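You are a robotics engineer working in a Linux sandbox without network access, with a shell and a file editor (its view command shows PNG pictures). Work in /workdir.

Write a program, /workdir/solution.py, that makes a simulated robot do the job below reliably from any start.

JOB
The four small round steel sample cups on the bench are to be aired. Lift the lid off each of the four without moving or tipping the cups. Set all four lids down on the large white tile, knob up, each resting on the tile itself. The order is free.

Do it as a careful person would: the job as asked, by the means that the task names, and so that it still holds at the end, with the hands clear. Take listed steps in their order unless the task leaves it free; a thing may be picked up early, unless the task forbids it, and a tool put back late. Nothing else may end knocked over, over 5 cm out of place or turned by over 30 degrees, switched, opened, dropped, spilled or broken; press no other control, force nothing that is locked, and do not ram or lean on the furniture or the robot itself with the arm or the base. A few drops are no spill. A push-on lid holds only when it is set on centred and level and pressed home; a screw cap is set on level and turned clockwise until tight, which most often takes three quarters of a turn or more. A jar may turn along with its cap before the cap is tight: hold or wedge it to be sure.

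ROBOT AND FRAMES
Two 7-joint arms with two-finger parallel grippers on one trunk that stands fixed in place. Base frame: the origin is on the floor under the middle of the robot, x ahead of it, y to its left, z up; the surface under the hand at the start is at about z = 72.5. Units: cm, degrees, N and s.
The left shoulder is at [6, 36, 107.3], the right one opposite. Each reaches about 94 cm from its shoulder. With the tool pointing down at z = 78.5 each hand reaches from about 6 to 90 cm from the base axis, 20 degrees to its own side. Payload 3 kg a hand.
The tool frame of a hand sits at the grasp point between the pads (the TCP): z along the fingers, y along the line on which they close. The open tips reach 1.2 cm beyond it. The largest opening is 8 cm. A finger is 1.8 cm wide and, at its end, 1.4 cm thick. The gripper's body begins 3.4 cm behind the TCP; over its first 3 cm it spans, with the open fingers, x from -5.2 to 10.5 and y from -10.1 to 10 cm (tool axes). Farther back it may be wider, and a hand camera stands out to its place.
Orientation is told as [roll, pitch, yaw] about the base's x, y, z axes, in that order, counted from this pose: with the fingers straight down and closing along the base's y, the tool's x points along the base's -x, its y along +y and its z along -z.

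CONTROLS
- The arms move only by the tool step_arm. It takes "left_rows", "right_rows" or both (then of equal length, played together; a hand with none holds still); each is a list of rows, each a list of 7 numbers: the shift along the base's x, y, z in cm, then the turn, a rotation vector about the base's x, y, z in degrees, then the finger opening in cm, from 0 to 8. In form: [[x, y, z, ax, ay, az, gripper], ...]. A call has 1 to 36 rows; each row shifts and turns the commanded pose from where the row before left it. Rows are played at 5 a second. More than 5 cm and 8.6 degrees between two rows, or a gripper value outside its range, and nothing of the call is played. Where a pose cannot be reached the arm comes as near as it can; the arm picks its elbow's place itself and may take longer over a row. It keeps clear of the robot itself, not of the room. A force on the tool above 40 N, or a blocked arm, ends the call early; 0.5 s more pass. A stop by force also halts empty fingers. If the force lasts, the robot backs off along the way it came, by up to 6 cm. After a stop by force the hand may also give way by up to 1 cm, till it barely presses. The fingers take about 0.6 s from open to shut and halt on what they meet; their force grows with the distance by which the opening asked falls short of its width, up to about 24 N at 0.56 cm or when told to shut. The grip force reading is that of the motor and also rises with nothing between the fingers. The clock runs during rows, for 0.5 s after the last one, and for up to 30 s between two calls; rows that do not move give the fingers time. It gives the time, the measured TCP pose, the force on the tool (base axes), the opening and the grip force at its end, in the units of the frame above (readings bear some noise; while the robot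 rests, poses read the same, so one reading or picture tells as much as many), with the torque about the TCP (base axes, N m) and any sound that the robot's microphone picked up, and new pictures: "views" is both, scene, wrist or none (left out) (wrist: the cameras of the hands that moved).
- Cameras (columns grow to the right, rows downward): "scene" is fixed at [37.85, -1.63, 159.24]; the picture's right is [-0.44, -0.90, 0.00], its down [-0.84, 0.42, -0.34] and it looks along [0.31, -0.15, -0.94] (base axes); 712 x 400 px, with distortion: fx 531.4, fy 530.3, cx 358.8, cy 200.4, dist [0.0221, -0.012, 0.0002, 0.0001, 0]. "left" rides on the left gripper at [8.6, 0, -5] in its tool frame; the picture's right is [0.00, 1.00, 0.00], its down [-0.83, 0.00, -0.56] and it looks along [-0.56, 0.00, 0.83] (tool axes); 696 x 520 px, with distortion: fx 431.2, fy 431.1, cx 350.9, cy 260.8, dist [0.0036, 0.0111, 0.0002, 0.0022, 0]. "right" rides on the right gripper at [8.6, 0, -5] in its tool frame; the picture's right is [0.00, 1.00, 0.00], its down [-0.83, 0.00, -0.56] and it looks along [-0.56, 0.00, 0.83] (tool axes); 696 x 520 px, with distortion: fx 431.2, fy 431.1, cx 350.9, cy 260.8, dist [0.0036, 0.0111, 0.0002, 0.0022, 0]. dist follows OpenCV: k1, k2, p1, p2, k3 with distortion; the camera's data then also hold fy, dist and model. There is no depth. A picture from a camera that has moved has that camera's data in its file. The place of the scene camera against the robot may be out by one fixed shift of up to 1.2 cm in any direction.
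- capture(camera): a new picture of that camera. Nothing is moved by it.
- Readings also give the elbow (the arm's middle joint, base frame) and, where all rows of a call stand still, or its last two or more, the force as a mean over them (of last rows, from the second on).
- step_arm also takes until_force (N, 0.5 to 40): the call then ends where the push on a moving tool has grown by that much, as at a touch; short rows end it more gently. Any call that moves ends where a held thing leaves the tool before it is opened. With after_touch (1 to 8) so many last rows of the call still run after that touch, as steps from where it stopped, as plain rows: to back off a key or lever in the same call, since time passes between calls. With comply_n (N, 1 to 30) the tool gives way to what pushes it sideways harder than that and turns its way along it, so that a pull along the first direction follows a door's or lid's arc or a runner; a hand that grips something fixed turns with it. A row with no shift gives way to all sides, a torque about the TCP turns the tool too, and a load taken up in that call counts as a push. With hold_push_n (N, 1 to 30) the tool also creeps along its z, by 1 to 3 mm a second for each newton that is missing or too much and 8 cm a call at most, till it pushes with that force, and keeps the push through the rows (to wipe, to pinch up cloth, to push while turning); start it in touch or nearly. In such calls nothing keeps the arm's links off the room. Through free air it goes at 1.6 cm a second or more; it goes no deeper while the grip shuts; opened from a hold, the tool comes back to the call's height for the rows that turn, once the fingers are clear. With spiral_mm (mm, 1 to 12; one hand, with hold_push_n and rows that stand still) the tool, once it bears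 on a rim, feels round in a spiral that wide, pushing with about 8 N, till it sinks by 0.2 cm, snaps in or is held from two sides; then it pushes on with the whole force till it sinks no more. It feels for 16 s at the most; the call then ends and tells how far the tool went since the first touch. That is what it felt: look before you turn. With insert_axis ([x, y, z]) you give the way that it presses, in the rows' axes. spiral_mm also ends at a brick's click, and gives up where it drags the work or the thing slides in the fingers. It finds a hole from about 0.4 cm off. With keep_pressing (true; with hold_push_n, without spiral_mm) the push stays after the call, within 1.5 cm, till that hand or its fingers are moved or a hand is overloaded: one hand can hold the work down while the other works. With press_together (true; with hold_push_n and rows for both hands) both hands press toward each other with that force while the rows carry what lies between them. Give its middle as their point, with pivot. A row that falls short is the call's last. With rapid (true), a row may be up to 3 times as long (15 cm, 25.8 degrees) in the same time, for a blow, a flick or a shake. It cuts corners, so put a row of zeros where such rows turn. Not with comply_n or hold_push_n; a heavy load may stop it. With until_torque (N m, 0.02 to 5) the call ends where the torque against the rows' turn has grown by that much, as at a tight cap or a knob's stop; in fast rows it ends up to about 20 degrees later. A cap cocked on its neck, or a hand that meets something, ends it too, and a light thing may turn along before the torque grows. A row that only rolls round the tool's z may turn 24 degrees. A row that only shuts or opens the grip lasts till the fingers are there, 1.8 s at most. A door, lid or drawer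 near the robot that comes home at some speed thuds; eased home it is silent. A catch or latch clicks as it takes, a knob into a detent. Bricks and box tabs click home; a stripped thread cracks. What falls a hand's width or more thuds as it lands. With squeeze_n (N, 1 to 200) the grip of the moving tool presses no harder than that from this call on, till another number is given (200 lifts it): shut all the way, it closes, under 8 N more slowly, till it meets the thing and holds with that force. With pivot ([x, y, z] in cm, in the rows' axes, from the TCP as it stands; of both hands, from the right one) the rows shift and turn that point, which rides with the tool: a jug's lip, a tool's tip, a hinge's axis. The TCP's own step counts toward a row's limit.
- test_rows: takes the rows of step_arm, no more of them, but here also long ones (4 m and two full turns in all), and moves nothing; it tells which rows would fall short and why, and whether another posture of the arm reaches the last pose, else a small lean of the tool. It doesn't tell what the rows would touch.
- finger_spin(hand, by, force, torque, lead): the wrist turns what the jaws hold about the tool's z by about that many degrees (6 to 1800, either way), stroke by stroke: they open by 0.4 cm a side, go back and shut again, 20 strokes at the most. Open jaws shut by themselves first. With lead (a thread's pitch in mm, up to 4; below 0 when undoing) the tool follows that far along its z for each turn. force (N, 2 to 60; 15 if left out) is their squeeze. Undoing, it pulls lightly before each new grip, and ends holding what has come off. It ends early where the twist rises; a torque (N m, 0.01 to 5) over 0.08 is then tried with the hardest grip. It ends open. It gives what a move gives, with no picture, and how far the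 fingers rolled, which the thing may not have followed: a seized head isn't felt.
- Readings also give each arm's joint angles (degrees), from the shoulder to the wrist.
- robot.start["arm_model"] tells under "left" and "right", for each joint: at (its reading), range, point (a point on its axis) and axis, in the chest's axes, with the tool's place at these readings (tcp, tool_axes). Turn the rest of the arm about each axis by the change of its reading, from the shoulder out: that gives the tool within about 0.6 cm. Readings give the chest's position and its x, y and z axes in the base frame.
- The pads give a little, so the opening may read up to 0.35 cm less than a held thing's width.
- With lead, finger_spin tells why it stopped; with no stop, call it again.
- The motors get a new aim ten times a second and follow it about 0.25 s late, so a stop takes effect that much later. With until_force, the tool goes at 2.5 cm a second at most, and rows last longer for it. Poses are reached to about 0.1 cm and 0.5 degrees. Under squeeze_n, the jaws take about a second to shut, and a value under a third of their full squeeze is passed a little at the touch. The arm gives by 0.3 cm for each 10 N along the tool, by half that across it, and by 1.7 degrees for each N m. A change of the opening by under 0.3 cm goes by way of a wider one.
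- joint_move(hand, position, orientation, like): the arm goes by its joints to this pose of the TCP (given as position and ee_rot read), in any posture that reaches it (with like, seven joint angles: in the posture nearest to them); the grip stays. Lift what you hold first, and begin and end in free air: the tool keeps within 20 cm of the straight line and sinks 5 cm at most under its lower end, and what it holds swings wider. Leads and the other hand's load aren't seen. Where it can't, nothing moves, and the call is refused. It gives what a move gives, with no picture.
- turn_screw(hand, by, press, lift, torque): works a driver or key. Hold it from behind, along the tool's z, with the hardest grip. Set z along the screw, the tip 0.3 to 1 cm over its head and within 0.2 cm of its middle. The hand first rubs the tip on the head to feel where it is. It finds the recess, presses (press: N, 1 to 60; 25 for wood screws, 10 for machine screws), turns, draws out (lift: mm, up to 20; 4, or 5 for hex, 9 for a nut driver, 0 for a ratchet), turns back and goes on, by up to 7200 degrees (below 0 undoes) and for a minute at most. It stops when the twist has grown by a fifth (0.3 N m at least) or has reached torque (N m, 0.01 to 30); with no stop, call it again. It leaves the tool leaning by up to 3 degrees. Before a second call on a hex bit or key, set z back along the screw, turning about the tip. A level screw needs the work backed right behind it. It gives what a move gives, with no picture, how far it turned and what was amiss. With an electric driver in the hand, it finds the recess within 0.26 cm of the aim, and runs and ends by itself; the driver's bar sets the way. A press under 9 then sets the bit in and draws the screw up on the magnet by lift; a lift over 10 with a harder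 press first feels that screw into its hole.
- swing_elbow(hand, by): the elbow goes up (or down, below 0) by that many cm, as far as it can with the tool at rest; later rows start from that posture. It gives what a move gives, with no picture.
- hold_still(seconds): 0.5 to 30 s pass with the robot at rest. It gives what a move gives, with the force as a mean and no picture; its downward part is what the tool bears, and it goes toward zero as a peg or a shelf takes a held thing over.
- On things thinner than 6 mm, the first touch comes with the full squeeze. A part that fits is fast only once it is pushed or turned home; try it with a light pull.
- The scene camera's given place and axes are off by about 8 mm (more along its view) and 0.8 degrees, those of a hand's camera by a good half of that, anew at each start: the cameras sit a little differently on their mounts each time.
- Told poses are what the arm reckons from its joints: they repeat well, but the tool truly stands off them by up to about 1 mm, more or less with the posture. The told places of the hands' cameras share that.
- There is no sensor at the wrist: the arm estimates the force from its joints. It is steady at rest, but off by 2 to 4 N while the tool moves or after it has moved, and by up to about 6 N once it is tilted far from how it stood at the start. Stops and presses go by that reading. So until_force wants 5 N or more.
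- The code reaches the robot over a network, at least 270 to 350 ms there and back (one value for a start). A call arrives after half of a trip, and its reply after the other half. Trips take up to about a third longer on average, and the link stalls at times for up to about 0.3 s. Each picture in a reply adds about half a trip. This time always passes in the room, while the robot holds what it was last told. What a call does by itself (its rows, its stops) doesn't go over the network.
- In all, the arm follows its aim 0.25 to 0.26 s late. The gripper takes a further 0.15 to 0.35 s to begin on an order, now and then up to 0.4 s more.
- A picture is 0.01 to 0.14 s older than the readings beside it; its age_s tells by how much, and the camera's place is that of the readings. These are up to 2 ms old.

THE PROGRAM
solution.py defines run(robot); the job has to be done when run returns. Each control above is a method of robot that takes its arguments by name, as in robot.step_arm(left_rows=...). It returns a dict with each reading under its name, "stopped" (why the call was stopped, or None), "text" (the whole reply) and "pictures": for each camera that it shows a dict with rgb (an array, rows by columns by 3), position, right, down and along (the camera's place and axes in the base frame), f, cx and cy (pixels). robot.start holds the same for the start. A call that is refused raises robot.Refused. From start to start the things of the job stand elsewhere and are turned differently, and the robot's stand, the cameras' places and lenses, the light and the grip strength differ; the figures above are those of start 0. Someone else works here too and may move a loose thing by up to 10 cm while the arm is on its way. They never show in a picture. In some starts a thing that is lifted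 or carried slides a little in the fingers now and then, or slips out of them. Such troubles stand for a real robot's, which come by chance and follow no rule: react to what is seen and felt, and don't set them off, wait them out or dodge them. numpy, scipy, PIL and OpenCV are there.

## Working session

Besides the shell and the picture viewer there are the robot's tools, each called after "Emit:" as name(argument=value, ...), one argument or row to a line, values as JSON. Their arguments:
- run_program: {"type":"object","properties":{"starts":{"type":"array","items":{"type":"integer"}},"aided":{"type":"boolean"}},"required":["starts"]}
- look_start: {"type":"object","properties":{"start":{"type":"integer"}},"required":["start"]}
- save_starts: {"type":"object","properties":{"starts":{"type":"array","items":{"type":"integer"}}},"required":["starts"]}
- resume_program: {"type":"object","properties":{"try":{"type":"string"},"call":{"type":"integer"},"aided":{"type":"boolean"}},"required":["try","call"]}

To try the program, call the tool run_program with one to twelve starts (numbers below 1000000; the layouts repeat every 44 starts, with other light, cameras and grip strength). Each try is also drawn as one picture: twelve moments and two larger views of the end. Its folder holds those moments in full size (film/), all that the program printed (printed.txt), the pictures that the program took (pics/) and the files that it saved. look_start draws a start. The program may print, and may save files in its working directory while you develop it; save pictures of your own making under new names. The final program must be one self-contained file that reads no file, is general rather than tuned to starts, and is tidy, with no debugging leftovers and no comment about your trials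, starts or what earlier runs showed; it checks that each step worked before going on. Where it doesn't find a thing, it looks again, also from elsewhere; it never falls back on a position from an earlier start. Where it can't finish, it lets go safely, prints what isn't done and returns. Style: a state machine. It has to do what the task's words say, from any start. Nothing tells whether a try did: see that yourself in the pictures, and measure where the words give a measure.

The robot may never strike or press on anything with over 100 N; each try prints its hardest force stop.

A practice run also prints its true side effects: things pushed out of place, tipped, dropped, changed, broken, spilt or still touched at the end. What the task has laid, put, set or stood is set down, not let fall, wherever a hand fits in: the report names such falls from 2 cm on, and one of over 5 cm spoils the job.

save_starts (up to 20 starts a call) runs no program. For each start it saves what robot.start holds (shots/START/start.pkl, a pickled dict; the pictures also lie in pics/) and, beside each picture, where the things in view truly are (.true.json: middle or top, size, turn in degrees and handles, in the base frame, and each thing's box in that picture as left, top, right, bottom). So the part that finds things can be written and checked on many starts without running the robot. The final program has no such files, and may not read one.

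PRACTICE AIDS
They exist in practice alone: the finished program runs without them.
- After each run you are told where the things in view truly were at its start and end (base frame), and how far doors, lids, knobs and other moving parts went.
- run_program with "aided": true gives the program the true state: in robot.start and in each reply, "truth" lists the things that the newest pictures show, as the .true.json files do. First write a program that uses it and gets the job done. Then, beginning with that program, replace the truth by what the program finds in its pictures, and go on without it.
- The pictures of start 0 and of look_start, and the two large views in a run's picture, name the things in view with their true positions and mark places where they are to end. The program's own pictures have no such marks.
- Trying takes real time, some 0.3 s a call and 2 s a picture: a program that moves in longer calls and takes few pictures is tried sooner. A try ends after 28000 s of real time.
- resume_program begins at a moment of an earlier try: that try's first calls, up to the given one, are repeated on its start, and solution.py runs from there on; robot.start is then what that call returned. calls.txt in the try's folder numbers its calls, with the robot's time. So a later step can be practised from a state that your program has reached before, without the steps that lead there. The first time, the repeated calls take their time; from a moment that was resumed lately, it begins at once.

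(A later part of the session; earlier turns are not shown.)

```bash
cd /workdir && ls && ls dev && wc -l dev/part1.py dev/part2.py solution.py && cat dev/x3.py && cat dev/trace.py
```

```text
dev
pics
runs
shots
solution.py
start0
M.pkl
R.pkl
aided.py
awkward.py
awkward2.py
ba.py
cam.py
cases.py
chk.py
data.py
faults.py
fing.py
lib.py
lidv.py
lint.py
m1.png
m2.png
mont.py
mounts.pkl
o1.txt
o2.txt
part1.py
part1_level.py
part1_v3.py
part2.py
part2_level.py
part2_v3.py
plan.py
plan2.py
plan3.py
replay.py
showlog.py
solution_v3.py
st.sh
sub.py
summ.py
t1.py
t10.py
t11.py
t12.py
t13.py
t14.py
t15.py
t16.py
t17.py
t18.py
t19.py
t2.py
t20.py
t21.py
t22.py
t3.py
t4.py
t5.py
t6.py
t7.py
t8.py
t9.py
tilted.py
tr.sh
trace.py
vis0.py
x1.py
x2.py
x3.py
  501 dev/part1.py
  460 dev/part2.py
  995 solution.py
 1956 total


def run(robot):
    T=robot.capture(camera="scene")["truth"]+robot.start["truth"]
    tile=[t for t in T if "white tile" in t["name"]][0]["centre"]
    first={57:(70.8,7.8),50:(65.8,12.8),49:(65.8,12.8),36:(50.8,17.8)}.get(round(tile[0]))
    cups=np.array(first)+np.array([[0,0],[.1,-7],[.6,-20.7],[.7,-34.1]]) if first else [(66.7,41.4),(51.6,55.6),(56.6,50.7),(76.2,32.0)]
    for n in ("left","right"): robot.start["pictures"][n]=robot.capture(camera=n)["pictures"][n]
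    j=Job(robot); j.cups=[Lid(at_height(c,RIM_ON_CUP)) for c in cups]
    j.clear_view(); j.seek_tile(); j.survey()
    for cup in j.cups[:4 if first else 1]:
        j.use(min(j.arms,key=lambda a:not a.at_ease(cup.rim))); j.look_from_above(-5,0)
        j.lid=cup; st=State.SEEK_AT_CUP; way=[]
        while st not in (State.SURVEY,State.CHOOSE): st=getattr(j,st.value)(); way.append(st.name)
        j.arm.follow([j.pose_at(cup,9,9)])
        print(way,[(np.round(np.array(t["centre"])-at_height(cup.rim,0),1).tolist(),t["tilt"]) for t in robot.capture(camera=j.arm.name)["truth"] if "cup" in t["name"] and apart(t["centre"],cup.rim-5*bearing(j.heading))<6])
    j.lid=None; j.run()


def _trace():
    np.set_printoptions(precision=2, suppress=True, linewidth=200)
    log = open("trace.txt", "w", buffering=1)
    def wrap(cls, name, tell):
        f = getattr(cls, name)
        def g(self, *a, **k):
            r = f(self, *a, **k); print(name, *tell(self, r), file=log); return r
        setattr(cls, name, g)
    for st in State:
        if st is not State.END:
            wrap(Job, st.value, lambda j, r: ("=>", r.name, j.arm.name, j.tile, [np.r_[l.rim, l.tilt].round(2).tolist() for l in j.lids], j.lid and np.r_[j.lid.rim, j.lid.tilt]))
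    for name in ("play", "unwind"):
        wrap(Arm, name, lambda a, r: (a.name, a.reply["time_s"], *[a.read(k) for k in ("position", "ee_rot", "gripper_width", "contact_force", "joint angles")],
             [l for l in a.reply["text"].split("\n") if not l.startswith(("left_", "right_", "chest", "time_s")) and "joints allow" not in l]))
_trace()
```

```bash
cd /workdir && cat dev/part1.py
```

```text
"""Air the four sample cups: lift each lid by its knob and set it on the white tile.

The program is a state machine (class Job). Lengths are in cm, angles in degrees,
places in the base frame unless a name says otherwise.
"""
from dataclasses import dataclass
from enum import Enum
from functools import cached_property
from itertools import combinations

import cv2
import numpy as np
from scipy.optimize import least_squares
from scipy.spatial.transform import Rotation

UP = np.array([0.0, 0.0, 1.0])
RED, BLUE = 0, 2

# The things of the job.
LID_COUNT = 4
BENCH_Z = 72.5
TILE_HALF = np.array([12.5, 6.5])
TILE_Z = BENCH_Z + 0.6
LID_RADIUS = 3.24
FOOT_RADIUS = 2.3
KNOB_RADIUS = 0.55
RIM_OVER_FOOT = 0.27
KNOB_OVER_RIM = 1.88
RIM_ON_CUP = BENCH_Z + 4.07
RIM_ON_TILE = TILE_Z + RIM_OVER_FOOT
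RIM_ON_BENCH = BENCH_Z + RIM_OVER_FOOT
# How a lid may lie: level or, after a fall, propped on the tile's edge or on another lid.
LEVEL = (0, 0)
LEANS = [(x, y) for x in range(-25, 26, 5) for y in range(-25, 26, 5) if np.hypot(x, y) < 30]

# What a picture has to show.
MIN_RIM_SCORE = 0.3
MIN_LID_SCORE = 0.27
MIN_GLINT = 0.025
MIN_GLINT_ON_CUP = 0.036
MIN_TILE_OUTLINE = 0.45

# Four places on the tile, along and across it, that leave room between the lids and to the edges.
SPOTS = np.array([[-8.4, -2.5], [-2.8, 2.5], [2.8, -2.5], [8.4, 2.5]])
SPOT_RADIUS = 1.2
LID_SPACING = 2 * LID_RADIUS + 0.2

# Handling. The hand leans away from the water bath, which stands close behind the cups.
HAND_PITCH = -20.0
TRAVEL_Z = 104.0
TCP_OVER_RIM = 2.8
LIFT = 1.5
CARRY_RIM_Z = RIM_ON_CUP + 0.8
ROW_CLEARANCE = 7.5
MAX_SLIDE = 1.0
WIDE, ROUND_KNOB, SHUT = 8.0, 2.3, 0.0
KNOB_WIDTHS = (0.6, 1.5)
TOUCH_N = 6.0
EASY_REACH = (40.0, 80.0)
HIGH_REACH = 73.0
UPRIGHT_JOINTS = [0.0, 5.0, 0.0, 140.0, 0.0, 35.0, 0.0]
MAX_ATTEMPTS = 14

# A hand camera's nominal mount in the tool frame: place, and rows right, down, along.
MOUNT_PLACE = np.array([8.63, 0.0, -5.02])
MOUNT_AXES = np.array([[0.0, 1.0, 0.0], [-0.8268, 0.0, -0.5625], [-0.5625, 0.0, 0.8268]])
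# Three sides of a pad's dark flank, in tool axes with y counted from the pad's face.
PAD_EDGES = np.array([[[0.85, 0.10, 1.149], [0.85, 0.85, 1.149]],
                      [[0.88, 0.947, 0.85], [0.88, 0.947, -0.31]],
                      [[0.88, 0.80, -0.40], [0.88, 0.10, -0.40]]])


# ---------------------------------------------------------------- geometry

def unit(vectors):
    return vectors / np.maximum(np.linalg.norm(vectors, axis=-1, keepdims=True), 1e-9)


def bearing(angle):
    """The level unit vector(s) at this angle from the base's x."""
    angle = np.radians(angle)
    return np.stack([np.cos(angle), np.sin(angle), np.zeros_like(angle)], -1)


def angle_of(vector):
    return float(np.degrees(np.arctan2(vector[1], vector[0])))


def at_height(point, z):
    return np.array([point[0], point[1], z], float)


def apart(a, b):
    """Distance(s) as seen from above."""
    return np.linalg.norm(np.asarray(a)[..., :2] - np.asarray(b)[..., :2], axis=-1)


def apart_from_line(point, start, end):
    """Distance, as seen from above, to the stretch from start to end."""
    return float(apart(np.linspace(start, end, 100), point).min())


def attitude(pitch, yaw):
    return Rotation.from_euler("xyz", [0.0, pitch, yaw], degrees=True)


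def row_heading(cups):
    """The direction, away from the robot, across the line that most of the cups stand on."""
    lines = []
    for a, b in combinations(cups, 2):
        across = unit(np.cross(UP, b - a))
        across *= np.sign(across @ a)
        lines.append((sum(abs((cup - a) @ across) < 1.5 for cup in cups), apart(a, b), angle_of(across)))
    return max(lines)[2]


@dataclass
class Tile:
    centre: np.ndarray
    angle: float

    @property
    def axes(self):
        return bearing(np.array([self.angle, self.angle + 90.0]))

    def to_base(self, spots):
        return self.centre + np.asarray(spots) @ self.axes

    def to_spot(self, points):
        return (np.asarray(points) - self.centre) @ self.axes.T

    def inset(self, point):
        """How far a point lies within the nearest edge; below zero if outside."""
        return float(np.min(TILE_HALF - np.abs(self.to_spot(point))))

    def off_spots(self, point):
        return float(apart(self.to_base(SPOTS), point).min())

    def outline(self):
        """Points along the top's edges, and the outward direction at each."""
        spots, outward = [], []
        for axis, sign in ((0, -1), (0, 1), (1, -1), (1, 1)):
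            out, along = sign * np.eye(2)[axis], np.eye(2)[1 - axis]
            reach = TILE_HALF[1 - axis] - 0.5
            for s in np.arange(-reach, reach + 0.01, 0.4):
                spots.append(out * TILE_HALF + s * along)
                outward.append(out)
        return self.to_base(spots), np.array(outward) @ self.axes


class Lid:
    """A lid as it lies, knob side up.

    place: the middle of its rim, at the height that this has when the lid lies level.
    lean: its turn from level, about x and y."""

    def __init__(self, place, lean=LEVEL):
        self.place, self.lean = place, lean
        self.on_cup = place[2] == RIM_ON_CUP
        self.tilt = float(np.hypot(*lean))
        self.on_edge = self.tilt > 35
        self.axes = Rotation.from_rotvec([*lean, 0], degrees=True).as_matrix().T
        sine = np.sin(np.radians(self.tilt))
        self.rim = place + max(FOOT_RADIUS * sine, LID_RADIUS * sine - RIM_OVER_FOOT) * UP
        self.knob = self.rim + KNOB_OVER_RIM * self.axes[2]
        self.low_side = place + 5.0 * at_height(self.axes[2], 0.0)

    def outline(self, angles=range(0, 360, 6)):
        """Points on the rim, and its direction at each."""
        outward = bearing(angles) @ self.axes
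        return self.rim + LID_RADIUS * outward, np.cross(self.axes[2], outward)

    def is_among(self, lids):
        return any(apart(self.rim, other.rim) < LID_RADIUS for other in lids)


# ---------------------------------------------------------------- seeing

def sample(image, pixels):
    grid = pixels.reshape(-1, pixels.shape[-2], 2).astype(np.float32)
    values = cv2.remap(image, grid, None, cv2.INTER_LINEAR, borderMode=cv2.BORDER_REPLICATE)
    return values.reshape(pixels.shape[:-1] + image.shape[2:])


def slopes(image):
    return cv2.Sobel(image, -1, 1, 0) / 8, cv2.Sobel(image, -1, 0, 1) / 8


class View:
    """A picture with its camera. mount: the camera's shift and turn from its told pose."""

    def __init__(self, picture, mount=None):
        self.rgb = cv2.GaussianBlur(np.asarray(picture["rgb"], np.float32), (0, 0), 0.8)
        self.tone = np.sqrt(self.rgb + 20)
        self.told_place = np.array(picture["position"], float)
        self.told_axes = Rotation.from_matrix(
            [picture["right"], picture["down"], picture["along"]]).as_matrix()
        self.focal = np.array([picture["f"], picture.get("fy", picture["f"])])
        self.middle = np.array([picture["cx"], picture["cy"]])
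        self.distortion = np.array(picture.get("dist", np.zeros(5)), float)
        self.set_mount(np.zeros(6) if mount is None else mount)

    @cached_property
    def edge_field(self):
        """Each pixel's edge strength, 0 to 1, times the cosine and sine of twice the edge's normal."""
        gx, gy = slopes(self.tone)
        energy = np.sum(gx * gx + gy * gy, 2, keepdims=True) + 1e-6
        twice = np.dstack([np.sum(gx * gx - gy * gy, 2), np.sum(2 * gx * gy, 2)]) / energy
        return twice * np.tanh(np.sqrt(energy))

    def set_mount(self, mount):
        self.place = self.told_place + mount[:3] @ self.told_axes
        self.axes = Rotation.from_rotvec(mount[3:], degrees=True).as_matrix().T @ self.told_axes

    def tool_pose(self):
        """TCP and axes (as columns) of the hand that carries this camera."""
        axes = self.told_axes.T @ MOUNT_AXES
        return self.told_place - axes @ MOUNT_PLACE, axes

    def project(self, points):
        local = (np.asarray(points, float) - self.place) @ self.axes.T
        x, y = (np.clip(local[..., i] / np.maximum(local[..., 2], 1e-3), -1.5, 1.5) for i in (0, 1))
        k1, k2, p1, p2, k3 = self.distortion
        r = x * x + y * y
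        gain = 1 + r * (k1 + r * (k2 + r * k3))
        bent = np.stack([x * gain + 2 * p1 * x * y + p2 * (r + 2 * x * x),
                         y * gain + 2 * p2 * x * y + p1 * (r + 2 * y * y)], -1)
        return bent * self.focal + self.middle

    def holds(self, pixels):
        return np.all((pixels > 3) & (pixels < np.array(self.rgb.shape[1::-1]) - 4), axis=-1)

    def pixels_per_cm(self, points):
        return self.focal[0] / np.maximum((points - self.place) @ self.axes[2], 5.0)

    def across(self, points, tangents):
        """Pixels of points on edges, and the picture's direction across each edge."""
        pixels = self.project(points)
        along = unit(self.project(points + 0.02 * tangents) - pixels)
        return pixels, along[..., ::-1] * [1, -1]

    def slant(self, point):
        return np.degrees(np.arctan2(apart(self.place, point), self.place[2] - point[2]))

    def on_level(self, points, z):
        """Where the lines of sight through points meet that height."""
        rays = points - self.place
        return self.place + rays * (z - self.place[2]) / rays[..., 2:]

    def from_above(self, centre, half, cell):
        """The level square round centre: its points, their tone, and which are in the picture."""
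        steps = np.arange(-half, half, cell)
        points = centre + np.dstack(np.meshgrid(steps, steps)) @ np.eye(2, 3)
        pixels = self.project(points)
        return points, sample(self.tone, pixels), self.holds(pixels)

    def edges_near(self, points, tangents, reach, channel=None):
        """The sharpest step within reach (cm) of each edge point: pixels, directions, found.

        With a colour channel, only steps where it brightens toward the tangent's left count."""
        pixels, normals = self.across(points, tangents)
        limit = np.maximum(reach * self.pixels_per_cm(points), 2.0)
        offsets = np.arange(-np.ceil(limit.max()) - 1.5, np.ceil(limit.max()) + 1.6, 0.25)
        profiles = sample(self.tone, pixels[:, None] + normals[:, None] * offsets[:, None])
        change, offsets = profiles[:, 8:] - profiles[:, :-8], offsets[4:-4]
        steps = np.linalg.norm(change, axis=2) if channel is None else change[..., channel]
        crest = (steps >= np.roll(steps, 1, 1)) & (steps >= np.roll(steps, -1, 1))
        steps = np.where(crest & (np.abs(offsets) <= limit[:, None]), steps, 0)
        hits = pixels + normals * offsets[steps.argmax(1), None]
        return hits, normals, (steps.max(1) > 0.7) & self.holds(hits) & self.holds(pixels)


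def fit_edges(view, model, start, reaches, prior, channel=None):
    """Fit the values of model(values) -> (points, tangents, weights) to the picture's edges.

    Gives the values, and for each model point whether an edge bears it out."""
    values = np.array(start, float)
    for reach in reaches:
        points, tangents, weights = model(values)
        hits, normals, found = view.edges_near(points, tangents, reach, channel)

        def misses(trial):
            return np.sum((view.project(model(trial)[0]) - hits) * normals, 1) * weights

        def softened(trial):
            miss = misses(trial)[found]
            return np.r_[np.sign(miss) * np.sqrt(np.log1p(miss ** 2)), prior(trial)]

        values = least_squares(softened, values, max_nfev=30).x
    return values, found & (np.abs(misses(values)) < 1.6)


def pad_outline(view, opening, count):
    share = np.linspace(0, 1, count)[None, :, None]
    points = (PAD_EDGES[:, :1] * (1 - share) + PAD_EDGES[:, 1:] * share).reshape(-1, 3)
    points[:, 1] += opening / 2
    tangents = np.repeat(unit(PAD_EDGES[:, 1] - PAD_EDGES[:, 0]), count, 0)
    tcp, axes = view.tool_pose()
    mirror = np.array([1, -1, 1])
    return tcp + np.r_[points, points * mirror] @ axes.T, np.r_[tangents, -tangents * mirror] @ axes.T


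class MountFinder:
    """Works out how a hand camera truly sits, from where its pictures show the two pads."""

    PICTURES = 7

    def __init__(self):
        sideways, depth = np.arange(-1.4, 1.41, 0.05), np.arange(-1.8, 1.81, 0.1)
        z, y, x = np.meshgrid(depth, sideways, sideways, indexing="ij")
        self.shifts = np.stack([x, y, z], -1).reshape(len(depth), -1, 3)
        self.scores = np.zeros(self.shifts.shape[:2])
        self.shots = []
        self.mount = np.zeros(6)
        self.sure = False

    def add(self, picture, opening):
        if self.sure and len(self.shots) >= self.PICTURES:
            return
        view = View(picture)
        self.shots.append((view, opening))
        points, tangents = pad_outline(view, opening, 4)
        normals = view.across(points, tangents)[1]
        gradient = np.dstack(slopes(cv2.GaussianBlur(view.tone[..., BLUE], (0, 0), 1.5)))
        for scores, shifts in zip(self.scores, self.shifts):
            seen = sample(gradient, view.project(points - (shifts @ view.told_axes)[:, None]))
            scores += np.tanh(np.sum(seen * normals, 2) / 0.3).mean(1)
        start = np.r_[self.shifts.reshape(-1, 3)[self.scores.argmax()], 0, 0, 0]
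        fits = [self.refine(start, *shot) for shot in self.shots]
        good = [mount for mount, borne in fits if borne.mean() > 0.5]
        self.sure = len(good) >= 2
        if good:
            self.mount = np.median(good, axis=0)

    @staticmethod
    def refine(start, view, opening):
        points, tangents = pad_outline(view, opening, 12)

        def model(mount):
            view.set_mount(mount)
            return points, tangents, 1.0

        return fit_edges(view, model, start, (0.1, 0.06), lambda m: m[3:] * [20, 10, 2], BLUE)


def fit_tile(view, guess):
    """The tile near a guess, and the share of its outline that is borne out."""
    points, outward = guess.outline()
    # Where the camera sees the tile's flank, the step may be at the flank's top or foot.
    flank = np.sum((view.place - points) * outward, 1) > 0
    weights = np.where(flank, 3.0 / view.pixels_per_cm(points), 1.0)

    def model(values):
        edge, out = Tile(at_height(values, TILE_Z), values[2]).outline()
        return edge - 0.3 * flank[:, None] * UP, np.cross(UP, out), weights

    start = np.r_[guess.centre[:2], guess.angle]
    values, borne = fit_edges(view, model, start, (0.6, 0.3), lambda v: v - start, RED)
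    return Tile(at_height(values, TILE_Z), values[2]), borne.mean()


def find_tile(view, around, half):
    """Search for a white oblong of the tile's size on a darker ground; None if there is none."""
    cell = 0.4
    points, tone, seen = view.from_above(at_height(around, TILE_Z), half, cell)
    gx, gy = slopes(cv2.GaussianBlur(tone.min(2), (0, 0), 0.8))
    gain = (seen / np.maximum(np.hypot(gx, gy), 0.7)).astype(np.float32)
    size = int(np.linalg.norm(TILE_HALF) / cell) + 1
    best = []
    for angle in np.arange(0.0, 180.0, 3.0):
        edge, outward = Tile(np.zeros(3), angle).outline()
        columns, rows = np.round(edge[:, :2] / cell).astype(int).T + size
        kernel = np.zeros((2 * size + 1, 2 * size + 1, 2), np.float32)
        np.add.at(kernel, (rows, columns), -outward[:, :2] / len(edge))
        scores = sum(cv2.filter2D(g * gain, -1, kernel[..., i].copy(), borderType=cv2.BORDER_CONSTANT)
                     for i, g in enumerate((gx, gy)))
        best.append((scores.max(), Tile(points.reshape(-1, 3)[scores.argmax()], angle)))
    tile, borne = fit_tile(view, max(best, key=lambda entry: entry[0])[1])
    return tile if borne > MIN_TILE_OUTLINE else None


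def rim_candidates(view, centre, half):
    """The middles of what may be level circles of a lid's size, at centre's height."""
    cell = 0.15
    points, tone, seen = view.from_above(centre, half, cell)
    gx, gy = slopes(cv2.GaussianBlur(tone, (0, 0), 0.6))
    gain = (seen / (np.sum(gx * gx + gy * gy, 2) + 0.3 ** 2)).astype(np.float32)
    size = int(LID_RADIUS / cell) + 3
    x, y = np.meshgrid(*[np.arange(-size, size + 1)] * 2)
    ring = np.exp(-0.5 * ((np.hypot(x, y) - LID_RADIUS / cell) / 0.6) ** 2)
    ring, twice = ring / ring.sum(), 2 * np.arctan2(y, x)
    scores = sum(cv2.filter2D(field * gain, -1, ring * wave, borderType=cv2.BORDER_CONSTANT)
                 for field, wave in ((np.sum(gx * gx - gy * gy, 2), np.cos(twice)),
                                     (np.sum(2 * gx * gy, 2), np.sin(twice))))
    peaks = (scores >= cv2.dilate(scores, np.ones((size, size), np.uint8))) & (scores > MIN_RIM_SCORE)
    return points[peaks]


def shows_knob(view, lid):
    """Whether there is fine contrast in all directions at the knob's place; an open cup has little."""
    x, y = np.meshgrid(*[np.arange(-1.0, 1.01, 0.06)] * 2)
    pixels = view.project(lid.knob) + np.dstack([x, y]) * view.pixels_per_cm(lid.knob)
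    patch = cv2.GaussianBlur(np.log(sample(view.rgb, pixels).mean(2) + 20), (0, 0), 1.0)
    gradients = np.dstack(slopes(patch))[np.hypot(x, y) < 0.6]
    glint = np.sqrt(max(np.linalg.eigvalsh(np.cov(gradients.T))[0], 0))
    return glint > (MIN_GLINT_ON_CUP if lid.on_cup else MIN_GLINT)


def match_lid(view, guess, reach, leans):
    """The lid near a guess whose rim and knob lie best on the picture's edges, and its score."""
    steps = np.linspace(-reach, reach, 31)
    shifts = np.dstack(np.meshgrid(steps, steps)).reshape(-1, 1, 2)
    ring = bearing(range(0, 360, 18))[:, :2]

    def seen_at(point, lean):
        """The lid with that lean whose middle shows where the point does."""
        return Lid(at_height(view.on_level(point, Lid(guess.place, lean).rim[2]), guess.place[2]), lean)

    matches = []
    for lean in leans:
        lid = seen_at(guess.rim, lean)
        pixels, normals = view.across(*lid.outline())
        pixels = np.r_[pixels, view.project(lid.knob) + ring * KNOB_RADIUS * view.pixels_per_cm(lid.knob)]
        x, y = np.r_[normals, ring].T
        edges = sample(view.edge_field, pixels + shifts * view.pixels_per_cm(lid.rim))
        scores = np.tensordot(edges, np.c_[x * x - y * y, 2 * x * y]) / len(pixels)
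        matches.append((seen_at(lid.rim + shifts[scores.argmax(), 0] @ view.axes[:2], lean),
                        scores.max() - 0.003 * min(lid.tilt, 30)))
    return max(matches, key=lambda match: match[1])


def fit_lid(view, guess):
    """Refine a lid's pose; also gives the share of the rim's near half that is borne out."""
    turn = np.arange(-180.0, 180.0, 4.0)
    turn = turn[np.abs(turn) <= (180 if view.slant(guess.rim) < 45 else 110)]
    angles = angle_of(view.place - guess.rim) + turn
    start = np.r_[guess.place[:2], guess.lean]
    leeway = np.repeat([1.0, 5.0 if guess.tilt > 1 else 0.01], 2)

    def lid(values):
        return Lid(at_height(values, guess.place[2]), values[2:])

    values, borne = fit_edges(view, lambda v: (*lid(v).outline(angles), 1.0), start, (0.18, 0.1),
                              lambda v: (v - start) / leeway)
    return lid(values), borne[np.abs(turn) <= 90].mean()


def lid_matches(view, tile, around, half):
    """All that looks like a lid on a cup, the tile or the bench, as (lid, score)."""
    for z in (RIM_ON_CUP, RIM_ON_TILE, RIM_ON_BENCH):
        side = 1 if z == RIM_ON_TILE else -1
        for middle in rim_candidates(view, at_height(around, z), half):
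            if side * tile.inset(view.on_level(middle, RIM_ON_TILE)) < -2.0:
                continue
            level = z == RIM_ON_CUP or tile.inset(middle) < -5.0 or tile.off_spots(middle) < SPOT_RADIUS
            lid, score = match_lid(view, Lid(middle), 1.2, [LEVEL] if level else LEANS)
            if score > MIN_LID_SCORE and side * tile.inset(lid.low_side) > 0:
                # A ring of a lid's dome can pass for the rim of a lid lower down.
                yield lid, score + 0.06 * lid.on_cup


def find_lids(view, tile, around, radius):
    """The lids round a place, surest first. Of matches on one line of sight, the best counts."""
    matches = []
    for lid, _ in sorted(lid_matches(view, tile, around, radius + 8.0), key=lambda match: -match[1]):
        if all(apart(view.on_level(lid.rim, other.rim[2]), other.rim) > LID_RADIUS for other in matches):
            matches.append(lid)
    lids = [fit_lid(view, lid)[0] for lid in matches
            if apart(lid.rim, around) < radius and view.holds(view.project(lid.outline()[0])).all()]
    return [lid for lid in lids if shows_knob(view, lid)]


def lean_on(cup, heading, tilt=60):
    """A lid that stands on its edge and leans on a cup, with its back to that heading."""
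    return Lid(at_height(cup, RIM_ON_BENCH) - 3.8 * bearing(heading), tilt * bearing(heading - 90)[:2])


def find_leaning_lid(view, cup, heading):
    """The lid that leans on the near side of this cup; None if there is none."""
    leans = [lean_on(cup, heading + aside, tilt).lean
             for aside in range(-60, 61, 6) for tilt in range(40, 81, 5)]
    rough = match_lid(view, lean_on(cup, heading), 2.4, leans)[0]
    match, score = match_lid(view, rough, 0.8, leans)
    lid = fit_lid(view, match)[0]
    return lid if score > MIN_LID_SCORE and shows_knob(view, lid) else None


def in_plain_view(view, lid):
    """Whether this lid would show whole in a hand camera's picture, clear of the fingers."""
    pixels = view.project(lid.outline()[0])
    return view.holds(pixels).all() and pixels[:, 1].max() < 0.7 * len(view.rgb) and view.slant(lid.rim) < 48


def spot_is_free(view, held_rim):
    """Whether bare tile shows under a held lid: nothing blue like the bench, and no sharp edge."""
    points, tone, seen = view.from_above(at_height(held_rim, TILE_Z), LID_RADIUS + 0.5, 0.1)
    unhidden = apart(view.on_level(points, held_rim[2] - MAX_SLIDE), held_rim) > LID_RADIUS + 0.6
    spot = seen & unhidden & (apart(points, held_rim) < LID_RADIUS)
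    gx, gy = slopes(cv2.GaussianBlur(tone, (0, 0), 1.0))
    bare = (np.sum(gx * gx + gy * gy, 2) < 1.0) & (tone[..., RED] > 0.92 * tone[..., BLUE])
    return spot.any() and bare[spot].mean() > 0.95
```

```bash
cd /workdir && cat dev/part2.py
```

```text
# ---------------------------------------------------------------- moving

class Arm:
    """One arm with its gripper and camera. A pose is a pair of place and attitude."""

    def __init__(self, robot, name, side):
        self.robot, self.name, self.side = robot, name, side
        self.shoulder = np.array([6.0, 36.0 * side, 0.0])
        self.parking = (np.array([30.0, 52.0 * side, TRAVEL_Z]), attitude(0, 0))
        self.reply = robot.start
        self.pose = self.read_pose()
        self.opening = WIDE
        self.camera = MountFinder()
        self.camera.add(robot.start["pictures"][name], self.read("gripper_width"))

    def read(self, reading):
        return np.array(self.reply[f"{self.name}_{reading}"], float)

    def read_pose(self):
        return self.read("position"), Rotation.from_euler("xyz", self.read("ee_rot"), degrees=True)

    @property
    def holds_knob(self):
        return self.opening == SHUT and KNOB_WIDTHS[0] < self.read("gripper_width") < KNOB_WIDTHS[1]

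    @property
    def is_high(self):
        return self.pose[0][2] > TRAVEL_Z - 3

    def at_ease(self, place):
        """Whether the arm works here neither folded up nor stretched out."""
        return EASY_REACH[0] < apart(self.shoulder, place) < EASY_REACH[1]

    def rows(self, poses, stride, swing):
        """Rows that lead through the poses, none of them over stride (cm) or swing (degrees)."""
        rows = []
        for start, end in zip([self.pose] + poses, poses):
            shift, turn = end[0] - start[0], (end[1] * start[1].inv()).as_rotvec(degrees=True)
            count = int(max(np.linalg.norm(shift) / stride, np.linalg.norm(turn) / swing)) + 1
            rows += [np.r_[shift / count, turn / count, self.opening].tolist()] * count
        return rows

    def play(self, rows, **options):
        self.reply = self.robot.step_arm(**{f"{self.name}_rows": rows}, **options)

    def reaches(self, poses):
        reply = self.robot.test_rows(**{f"{self.name}_rows": self.rows(poses, 200.0, 180.0)})
        return "short" not in reply["text"]

    def follow(self, poses, stride=4.0, **options):
        """Go through the poses; gives the distance that is left to the last one."""
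        rows = self.rows(poses, stride, 7.0)
        for first in range(0, len(rows), 36):
            self.play(rows[first:first + 36], **options)
            if self.reply["stopped"]:
                break
        left = float(np.linalg.norm(self.read("position") - poses[-1][0]))
        fell_short = self.reply["stopped"] or "out of reach" in self.reply["text"] or left > 0.6
        self.pose = self.read_pose() if fell_short else poses[-1]
        return left if fell_short else 0.0

    def go_to_height(self, z, stride=4.0, **options):
        return self.follow([(at_height(self.pose[0], z), self.pose[1])], stride, **options)

    def feel_down_to(self, z):
        """Sink till that height or a touch; gives the height that is left."""
        return self.go_to_height(z, 0.5, until_force=TOUCH_N)

    def grip(self, opening):
        self.opening = opening
        self.play([[0.0] * 6 + [opening]])

    def high_over(self, place):
        """The point at travelling height over a place or, if that is too far, nearer the shoulder."""
        too_far = max(apart(self.shoulder, place) - HIGH_REACH, 0)
        return at_height(place, TRAVEL_Z) - too_far * bearing(angle_of(place - self.shoulder))

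    def travel(self, place, turn):
        """Go high over a place, rising first so as to pass over all that stands on the bench."""
        for _ in range(3):
            left = self.follow([(self.high_over(self.pose[0]), turn), (self.high_over(place), turn)])
            if not left or self.reply["stopped"]:
                break

    def unwind(self):
        """In free air, bring a twisted arm back toward the upright posture, which reaches best."""
        if not self.is_high or abs(self.read("joint angles")[2]) < 40:
            return
        try:
            self.reply = self.robot.joint_move(
                hand=self.name, position=self.pose[0].tolist(), like=UPRIGHT_JOINTS,
                orientation=self.pose[1].as_euler("xyz", degrees=True).tolist())
        except self.robot.Refused:
            return
        self.pose = self.read_pose()

    def look(self):
        """A view from the hand. Its camera data also tell the hand's pose, finer than a reading."""
        picture = self.robot.capture(camera=self.name)["pictures"][self.name]
        if self.opening != SHUT and abs(self.read("gripper_width") - self.opening) < 0.1:
            self.camera.add(picture, self.opening)
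        view = View(picture, self.camera.mount)
        place, axes = view.tool_pose()
        self.pose = place, Rotation.from_matrix(axes @ np.diag([-1.0, 1.0, -1.0]))
        return view


# ---------------------------------------------------------------- the job

class State(Enum):
    """Each state is named for the method of Job that carries it out and gives the next one."""

    CLEAR_VIEW = "clear_view"
    SEEK_TILE = "seek_tile"
    SURVEY = "survey"
    SEEK_AT_CUP = "seek_at_cup"
    CHOOSE = "choose"
    APPROACH = "approach"
    AIM = "aim"
    GRASP = "grasp"
    LAY_FLAT = "lay_flat"
    CARRY = "carry"
    SET_DOWN = "set_down"
    PUT_BACK = "put_back"
    RELEASE = "release"
    FINISH = "finish"
    END = "end"


class Job:
    def __init__(self, robot):
        self.robot = robot
        self.arms = [Arm(robot, "right", -1), Arm(robot, "left", 1)]
        self.arm = self.arms[0]  # the one at work; the other is parked
        self.tile = None
        self.cups = []  # each as the lid that was first seen on it
        self.lids = []
        self.lid = None  # the one that is being moved, as it lay
        self.goal = None  # the hand's pose over that lid's spot on the tile
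        self.tried = []  # the lid of each attempt
        self.tile_searches = 0

    def run(self):
        state = State.CLEAR_VIEW
        while state is not State.END:
            try:
                state = getattr(self, state.value)()
            except self.robot.Refused as refusal:
                print(f"The robot refused a call in {state.name}: {refusal}")
                state = State.END if state is State.FINISH else State.FINISH
        self.report()

    # States

    def clear_view(self):
        for arm in self.arms:
            arm.travel(*arm.parking)
        return State.SEEK_TILE

    def seek_tile(self):
        """Find the tile roughly: with the scene camera or, failing that, with the hands'."""
        self.tile_searches += 1
        for view in self.wide_views():
            self.tile = find_tile(view, np.array([55.0, 0.0]), 60.0)
            if self.tile:
                self.use(self.arm_nearest_tile())
                return State.SURVEY
        return State.FINISH

    def survey(self):
        """Measure the tile and the lids from above, looking round till all lids are known."""
        view = self.measure_tile()
        if view is None:
            self.tile = None
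            return State.CLEAR_VIEW if self.tile_searches < 4 else State.FINISH
        self.note_lids(view)
        leftward = bearing(self.heading + 90)
        side = -1 if sum((cup.rim - self.tile.centre) @ leftward for cup in self.cups) < 0 else 1
        for ahead, aside in ((0, 18), (0, -18), (4, 0), (0, 34), (0, -34), (-16, 12), (-16, -12)):
            if len(self.lids) == LID_COUNT and not any(map(self.is_doubtful, self.lids)):
                break
            self.note_lids(self.look_from_above(ahead, aside * side))
        lost = self.lid and len(self.lids) < LID_COUNT
        return State.SEEK_AT_CUP if lost and self.cups and len(self.tried) < MAX_ATTEMPTS else State.CHOOSE

    def seek_at_cup(self):
        """A lid that slipped on leaving its cup may lean on it, which shows only from close by."""
        cup = min((cup.rim for cup in self.cups), key=lambda cup: apart(cup, self.lid.rim))
        self.arm.opening = ROUND_KNOB
        self.arm.follow(self.way_in(lean_on(cup, self.heading)))
        self.lid = find_leaning_lid(self.arm.look(), cup, self.heading)
        if self.lid is None:
            self.arm.travel(*self.arm.pose)
            return State.CHOOSE
        self.tried.append(self.lid)
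        return State.GRASP

    def choose(self):
        """Pick the next lid, a free spot for it and an arm that reaches both."""
        if len(self.tried) >= MAX_ATTEMPTS:
            return State.FINISH
        for lid, arm, spot in self.moves():
            self.use(arm)
            for turn in (0, -30 * arm.side):
                goal = at_height(spot, CARRY_RIM_Z + TCP_OVER_RIM), attitude(HAND_PITCH, self.heading + turn)
                if arm.reaches(self.whole_way(lid, goal)):
                    self.lid, self.goal = lid, goal
                    self.tried.append(lid)
                    return State.APPROACH
        return State.FINISH

    def approach(self):
        """Go to the lid and find it again from close by."""
        self.lids.remove(self.lid)
        self.arm.opening = ROUND_KNOB
        if self.arm.follow(self.way_in(self.lid)):
            return self.trouble("the hand did not get to the lid", State.SURVEY)
        found = [lid for lid in self.lids_in(self.arm.look(), self.lid.rim, 6.0)
                 if all(apart(lid.rim, self.lid.rim) < apart(lid.rim, other.rim) for other in self.lids)]
        if not found:
            return self.trouble("the lid is not where it was seen", State.SURVEY)
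        lid = min(found, key=lambda lid: apart(lid.rim, self.lid.rim))
        if np.linalg.norm(lid.rim - self.lid.rim) > 2.5:
            self.lids.append(lid)
            return self.trouble("the lid lies a little way from where it was seen", State.CHOOSE)
        self.lid = lid
        return State.AIM

    def aim(self):
        """Measure the lid once more from just above its knob."""
        left = self.arm.follow([self.pose_at(self.lid, 2.6, 0.5)], 2.0)
        view = self.arm.look()
        fits = [fit_lid(view, match_lid(view, self.lid, 0.6, [lean])[0]) for lean in (LEVEL, self.lid.lean)]
        self.lid, borne = max(fits, key=lambda fit: fit[1])
        if left or borne < 0.35 or not shows_knob(view, self.lid):
            return self.trouble("the lid is not under the hand", State.SURVEY)
        return State.GRASP

    def grasp(self):
        poses = [self.pose_at(self.lid, 1.2), self.pose_at(self.lid, -self.height_doubt)]
        if self.arm.follow(poses, 0.5, until_force=TOUCH_N) > 0.55 + 2 * self.height_doubt:
            return self.trouble("the fingers met something above the knob", State.RELEASE)
        self.arm.grip(SHUT)
        if not self.arm.holds_knob:
            return self.trouble("the fingers did not shut on a knob", State.RELEASE)
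        return State.LAY_FLAT if self.lid.on_edge else State.CARRY

    def lay_flat(self):
        """Draw a leaning lid off its cup, tip it back and stand it down, so that it sinks knob up."""
        clear = self.pose_at(self.lid, 1.0, ROW_CLEARANCE - self.before_row(self.lid))[0]
        way = [self.pose_at(self.lid, 1.0), (clear, attitude(0, self.heading))]
        self.arm.follow(way, 0.5, until_force=TOUCH_N)
        self.arm.feel_down_to(RIM_ON_BENCH + TCP_OVER_RIM)
        return State.RELEASE

    def carry(self):
        lifted, *onward = self.way_over(self.lid, self.goal)
        left = self.arm.follow([lifted], 0.6)
        if self.arm.holds_knob and not left:
            left = self.arm.follow(onward, 2.0)
        if not self.arm.holds_knob:
            return self.trouble("the lid slipped out of the fingers", State.RELEASE)
        if left:
            return self.trouble("the hand did not get to the tile", State.PUT_BACK)
        if not spot_is_free(self.arm.look(), self.goal[0] - TCP_OVER_RIM * UP):
            return self.trouble("there is no bare tile under the lid", State.PUT_BACK)
        return State.SET_DOWN

    def set_down(self):
        beyond = 0.2 + self.height_doubt
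        left = self.arm.feel_down_to(RIM_ON_TILE + TCP_OVER_RIM - beyond)
        if self.arm.holds_knob and left > beyond + MAX_SLIDE + 0.2:
            return self.trouble("the lid met something above the tile", State.PUT_BACK)
        return State.RELEASE

    def put_back(self):
        """Return the held lid to where it lay, the one place that is known to take it."""
        way = self.way_over(self.lid, self.arm.pose)
        self.arm.follow(way[::-1], 2.0)
        if self.arm.holds_knob:
            self.arm.feel_down_to(self.lid.rim[2] + TCP_OVER_RIM - self.height_doubt)
        return State.RELEASE

    def release(self):
        self.let_go()
        return State.SURVEY

    def finish(self):
        if self.arm.holds_knob:
            self.arm.feel_down_to(RIM_ON_BENCH + TCP_OVER_RIM)
        if not self.arm.is_high:
            self.let_go()
            self.arm.travel(*self.arm.pose)
        return State.END

    # Steps that the states share

    @staticmethod
    def trouble(what, state):
        print(f"Trying again: {what}.")
        return state

    def report(self):
        if self.tile is None:
            print("Not done: the white tile was not found.")
            return
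        astray = [lid for lid in self.lids if not self.rests_on_tile(lid)]
        for x, y, _ in (lid.rim for lid in astray):
            print(f"Not done: the lid at x {x:.0f}, y {y:.0f} does not rest on the tile.")
        if len(self.lids) < LID_COUNT:
            print(f"Not done: {LID_COUNT - len(self.lids)} of the lids could not be found knob up.")
        elif not astray:
            print("Done: all four lids rest on the tile, knob up.")

    def use(self, arm):
        if arm is not self.arm:
            self.arm.travel(*self.arm.parking)
            self.arm = arm

    def let_go(self):
        self.arm.grip(ROUND_KNOB)
        if self.arm.read("gripper_width") < ROUND_KNOB - 0.5:
            self.arm.grip(ROUND_KNOB)
        self.arm.go_to_height(self.arm.pose[0][2] + 3.0, 1.1)

    def wide_views(self):
        """Views of the bench, each taken only when the one before has not served."""
        for _ in range(2):
            yield View(self.robot.capture(camera="scene")["pictures"]["scene"])
        for arm in self.arms:
            self.use(arm)
            for aside, yaw in ((35, 20), (25, 0), (0, 0)):
                arm.travel(np.array([32.0, aside * arm.side, TRAVEL_Z]), attitude(0, yaw * arm.side))
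                yield arm.look()

    def look_from_above(self, ahead, aside):
        place = self.tile.centre + ahead * bearing(self.heading) + aside * bearing(self.heading + 90)
        self.arm.opening = WIDE
        self.arm.travel(place, attitude(0, self.heading))
        return self.arm.look()

    def measure_tile(self):
        """Update the tile from over it; gives the view that showed it, or None."""
        for _ in range(3):
            view = self.look_from_above(-5, 0)
            tile = find_tile(view, self.tile.centre, 32.0)
            if tile is None:
                return None
            self.tile = tile
            if view.holds(view.project(tile.outline()[0])).mean() > 0.9:
                break
            self.use(self.arm_nearest_tile())
        self.arm.unwind()
        return view

    def lids_in(self, view, around, radius):
        """The lids that a view shows well, at places where a lid can lie."""
        return [lid for lid in find_lids(view, self.tile, around, radius)
                if view.slant(lid.rim) < 55 and self.before_row(lid) > -LID_RADIUS
                and (lid.on_cup or all(apart(lid.rim, cup.rim) > 4.5 for cup in self.cups))]

    def note_lids(self, view):
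        """Take in the lids that a view shows, and keep those that it could not have shown."""
        seen = self.lids_in(view, self.arm.pose[0], 34.0)
        unseen = [lid for lid in self.lids if not in_plain_view(view, lid) and not lid.is_among(seen)]
        self.lids = sorted(seen + unseen, key=self.is_doubtful)[:LID_COUNT]
        self.cups += [lid for lid in seen if lid.on_cup and not lid.is_among(self.cups)]

    # Planning

    @property
    def heading(self):
        """The direction in which the hand faces the cups; across the tile till they are known."""
        cups = [cup.rim for cup in self.cups]
        return row_heading(cups if len(cups) > 1 else self.tile.to_base([[0, 0], [1, 0]]))

    @property
    def height_doubt(self):
        """How far the lid's height may be misjudged; the hand feels that much farther for it."""
        return 0.0 if self.lid.on_cup else 0.3

    def arm_nearest_tile(self):
        return min(self.arms, key=lambda arm: apart(arm.shoulder, self.tile.centre))

    def before_row(self, lid):
        """How far a lid lies in front of the row of cups."""
        if len(self.cups) < 2:
            return np.inf
        return max((cup.rim - lid.rim) @ bearing(self.heading) for cup in self.cups)

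    def others(self, lid):
        return [other for other in self.lids if other is not lid]

    def attempts_at(self, lid):
        return sum(apart(lid.rim, old.rim) < 1.5 for old in self.tried)

    def is_doubtful(self, lid):
        return self.attempts_at(lid) >= 2

    def rests_on_tile(self, lid):
        return (self.tile.inset(lid.rim) > LID_RADIUS - 0.2
                and all(apart(lid.rim, other.rim) > 2 * LID_RADIUS for other in self.others(lid)))

    def free_spots(self, lid):
        return [spot for spot in self.tile.to_base(SPOTS)
                if all(apart(spot, other.rim) > LID_SPACING for other in self.others(lid))]

    def lids_to_move(self):
        """The lids that are not on a spot yet or, if they find no room, those in their way."""
        lids = [lid for lid in self.lids
                if self.tile.off_spots(lid.rim) > SPOT_RADIUS or not self.rests_on_tile(lid)]
        if lids and not any(self.free_spots(lid) for lid in lids):
            return [lid for lid in self.lids if self.tile.off_spots(lid.rim) > SPOT_RADIUS / 2]
        return lids

    def moves(self):
        """Each choice of lid, arm and spot, best first.

        Spots far from the lids yet to come are filled first, so that no lid is carried over another."""
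        def rank(move):
            lid, arm, spot = move
            astray = 0 if lid.on_cup else self.tile.off_spots(lid.rim)
            remoteness = sum(apart(spot, other.rim) for other in self.others(lid) if other.on_cup)
            strained = not (arm.at_ease(lid.rim) and arm.at_ease(spot))
            return (self.attempts_at(lid), -astray, strained, arm is not self.arm,
                    -remoteness, apart(lid.rim, spot))

        return sorted(((lid, arm, spot) for lid in self.lids_to_move() for arm in self.arms
                       for spot in self.free_spots(lid)), key=rank)

    def pose_at(self, lid, higher=0.0, back=0.0):
        """The pose that grips this lid's knob, or one higher and farther back."""
        back += 0.3 * lid.on_edge
        place = lid.knob + (TCP_OVER_RIM - KNOB_OVER_RIM + higher) * UP - back * bearing(self.heading)
        return place, attitude(HAND_PITCH, self.heading)

    def way_in(self, lid):
        """High over the bench, then down to where the hand's camera sees the lid well."""
        place, leaning = self.pose_at(lid, back=8.0)
        return [(at_height(place, TRAVEL_Z), leaning), self.pose_at(lid, 9.0, 3.0)]

    def way_over(self, lid, goal):
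        """Up, out of the row and low over the bench to the goal, with room for the lid to slide."""
        rise = RIM_ON_CUP + LIFT - lid.place[2]
        clear = self.pose_at(lid, rise, max(ROW_CLEARANCE - self.before_row(lid), 0))
        way = [self.pose_at(lid, rise), clear, (at_height(goal[0], CARRY_RIM_Z + TCP_OVER_RIM), goal[1])]
        blocked = any(other.on_cup and apart_from_line(other.rim, clear[0], goal[0]) < LID_SPACING
                      for other in self.others(lid))
        return [(place + 3.0 * blocked * UP, turn) for place, turn in way]

    def whole_way(self, lid, goal):
        """The poses for moving one lid, with a little to spare."""
        down_and_up = [(at_height(goal[0], RIM_ON_BENCH + TCP_OVER_RIM + z), goal[1]) for z in (0, 6)]
        return self.way_in(lid) + [self.pose_at(lid, -0.5, -0.5)] + self.way_over(lid, goal) + down_and_up


def run(robot):
    Job(robot).run()
```

Emit:
resume_program(
  try="019_start2",
  call=77,
  aided=true,
)

```text
start 2: the program ran to its end; ended at 510 s after 179 calls; force stops 0; side effects: none; picture: runs/022_start2/film.png
truly, at the start (base frame, cm): domed cup lid middle [65.8, 12.8, 77.6], turned -90.0 degrees; large white tile middle [49.5, -15.2, 72.8], turned -87.0 degrees; domed cup lid middle [65.9, 5.8, 77.6], turned -67.0 degrees; domed cup lid middle [66.4, -7.9, 77.6], turned -21.0 degrees; flat cup lid middle [66.5, -21.3, 77.6], turned 25.0 degrees; knobbed hole cap middle [79.8, 8.2, 95.6], turned -89.0 degrees; wide steel ring middle [79.8, 8.2, 95.0], turned -89.0 degrees; narrow steel ring middle [79.8, 8.2, 95.0], turned -89.0 degrees; steel sample cup middle [65.8, 12.8, 74.6], turned -90.0 degrees; bath temperature dial middle [69.5, 1.5, 81.3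], turned to 0.0 degrees (shut 0.0, open 260.0); pipette plunger middle [67.8, 21.5, 73.8], slid to -0.0 (shut 0.0, open 1.2); steel sample cup middle [65.9, 5.8, 74.6], turned -67.0 degrees; amber rubber tube middle [59.8, 27.1, 72.9]; steel sample cup middle [66.5, -21.3, 74.6], turned 25.0 degrees; pipette middle [79.6, 23.8, 73.3], turned 15.0 degrees; knobbed hole cap middle [80.0, -3.2, 95.6], turned -89.0 degrees
truly, at the end (base frame, cm): domed cup lid middle [46.4, -7.0, 74.3], turned -111.0 degrees; large white tile middle [49.5, -15.2, 72.8], turned -87.0 degrees; domed cup lid middle [52.1, 7.9, 73.8], turned -170.0 degrees; domed cup lid middle [51.6, -12.4, 74.3], turned -19.0 degrees; knobbed hole cap middle [80.2, -14.5, 95.6], turned -89.0 degrees; wide steel ring middle [80.2, -14.5, 95.0], turned -89.0 degrees; narrow steel ring middle [80.2, -14.5, 95.0], turned -89.0 degrees; bath mains switch middle [69.9, -11.4, 81.3], turned to 0.0 degrees (shut 0.0, open 90.0); knobbed hole cap middle [80.0, -3.2, 95.6], turned -89.0 degrees; wide steel ring middle [80.0, -3.2, 95.0], turned -89.0 degrees; narrow steel ring middle [80.0, -3.2, 95.0], turned -89.0 degrees; vial box lid middle [85.7, -9.9, 106.8], turned to -0.0 degrees (shut 0.0, open 160.0); green vial box middle [85.7, -9.9, 100.8], turned -124.0 degrees; black vial cap middle [84.8, -6.9, 100.3], turned -90.0 degrees; steel sample cup middle [67.1, -21.4, 74.6], turned 27.0 degrees; steel sample cup middle [67.0, -7.8, 74.6], turned -23.0 degrees
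truly, parts that move: bath temperature dial turns from 0 (shut) to 260 (open) degrees: 0 at the start, 0 to 0 on the way, 0 at the end; pipette plunger slides from 0 (shut) to 12 (open) mm: -0 at the start, -0 to -0 on the way, -0 at the end; bath mains switch turns from 0 (shut) to 90 (open) degrees: 0 at the start, 0 to 0 on the way, 0 at the end; vial box lid turns from 0 (shut) to 160 (open) degrees: -0 at the start, -0 to -0 on the way, -0 at the end; hot plate dial turns from 0 (shut) to 270 (open) degrees: 0 at the start, 0 to 0 on the way, 0 at the end
['CHOOSE'] [([-7.6, 0.0, 73.7], 0), ([0.8, -0.2, 74.6], 0)]
['CHOOSE'] [([0.0, -0.0, 74.6], 0)]
['GRASP', 'LAY_FLAT', 'RELEASE', 'SURVEY'] [([-7.3, 1.0, 73.7], 0), ([0.6, 0.1, 74.6], 0)]
['GRASP', 'LAY_FLAT', 'RELEASE', 'SURVEY'] [([-6.6, -1.5, 73.7], 0), ([0.6, -0.1, 74.6], 0)]
Not done: 1 of the lids could not be found knob up.
```

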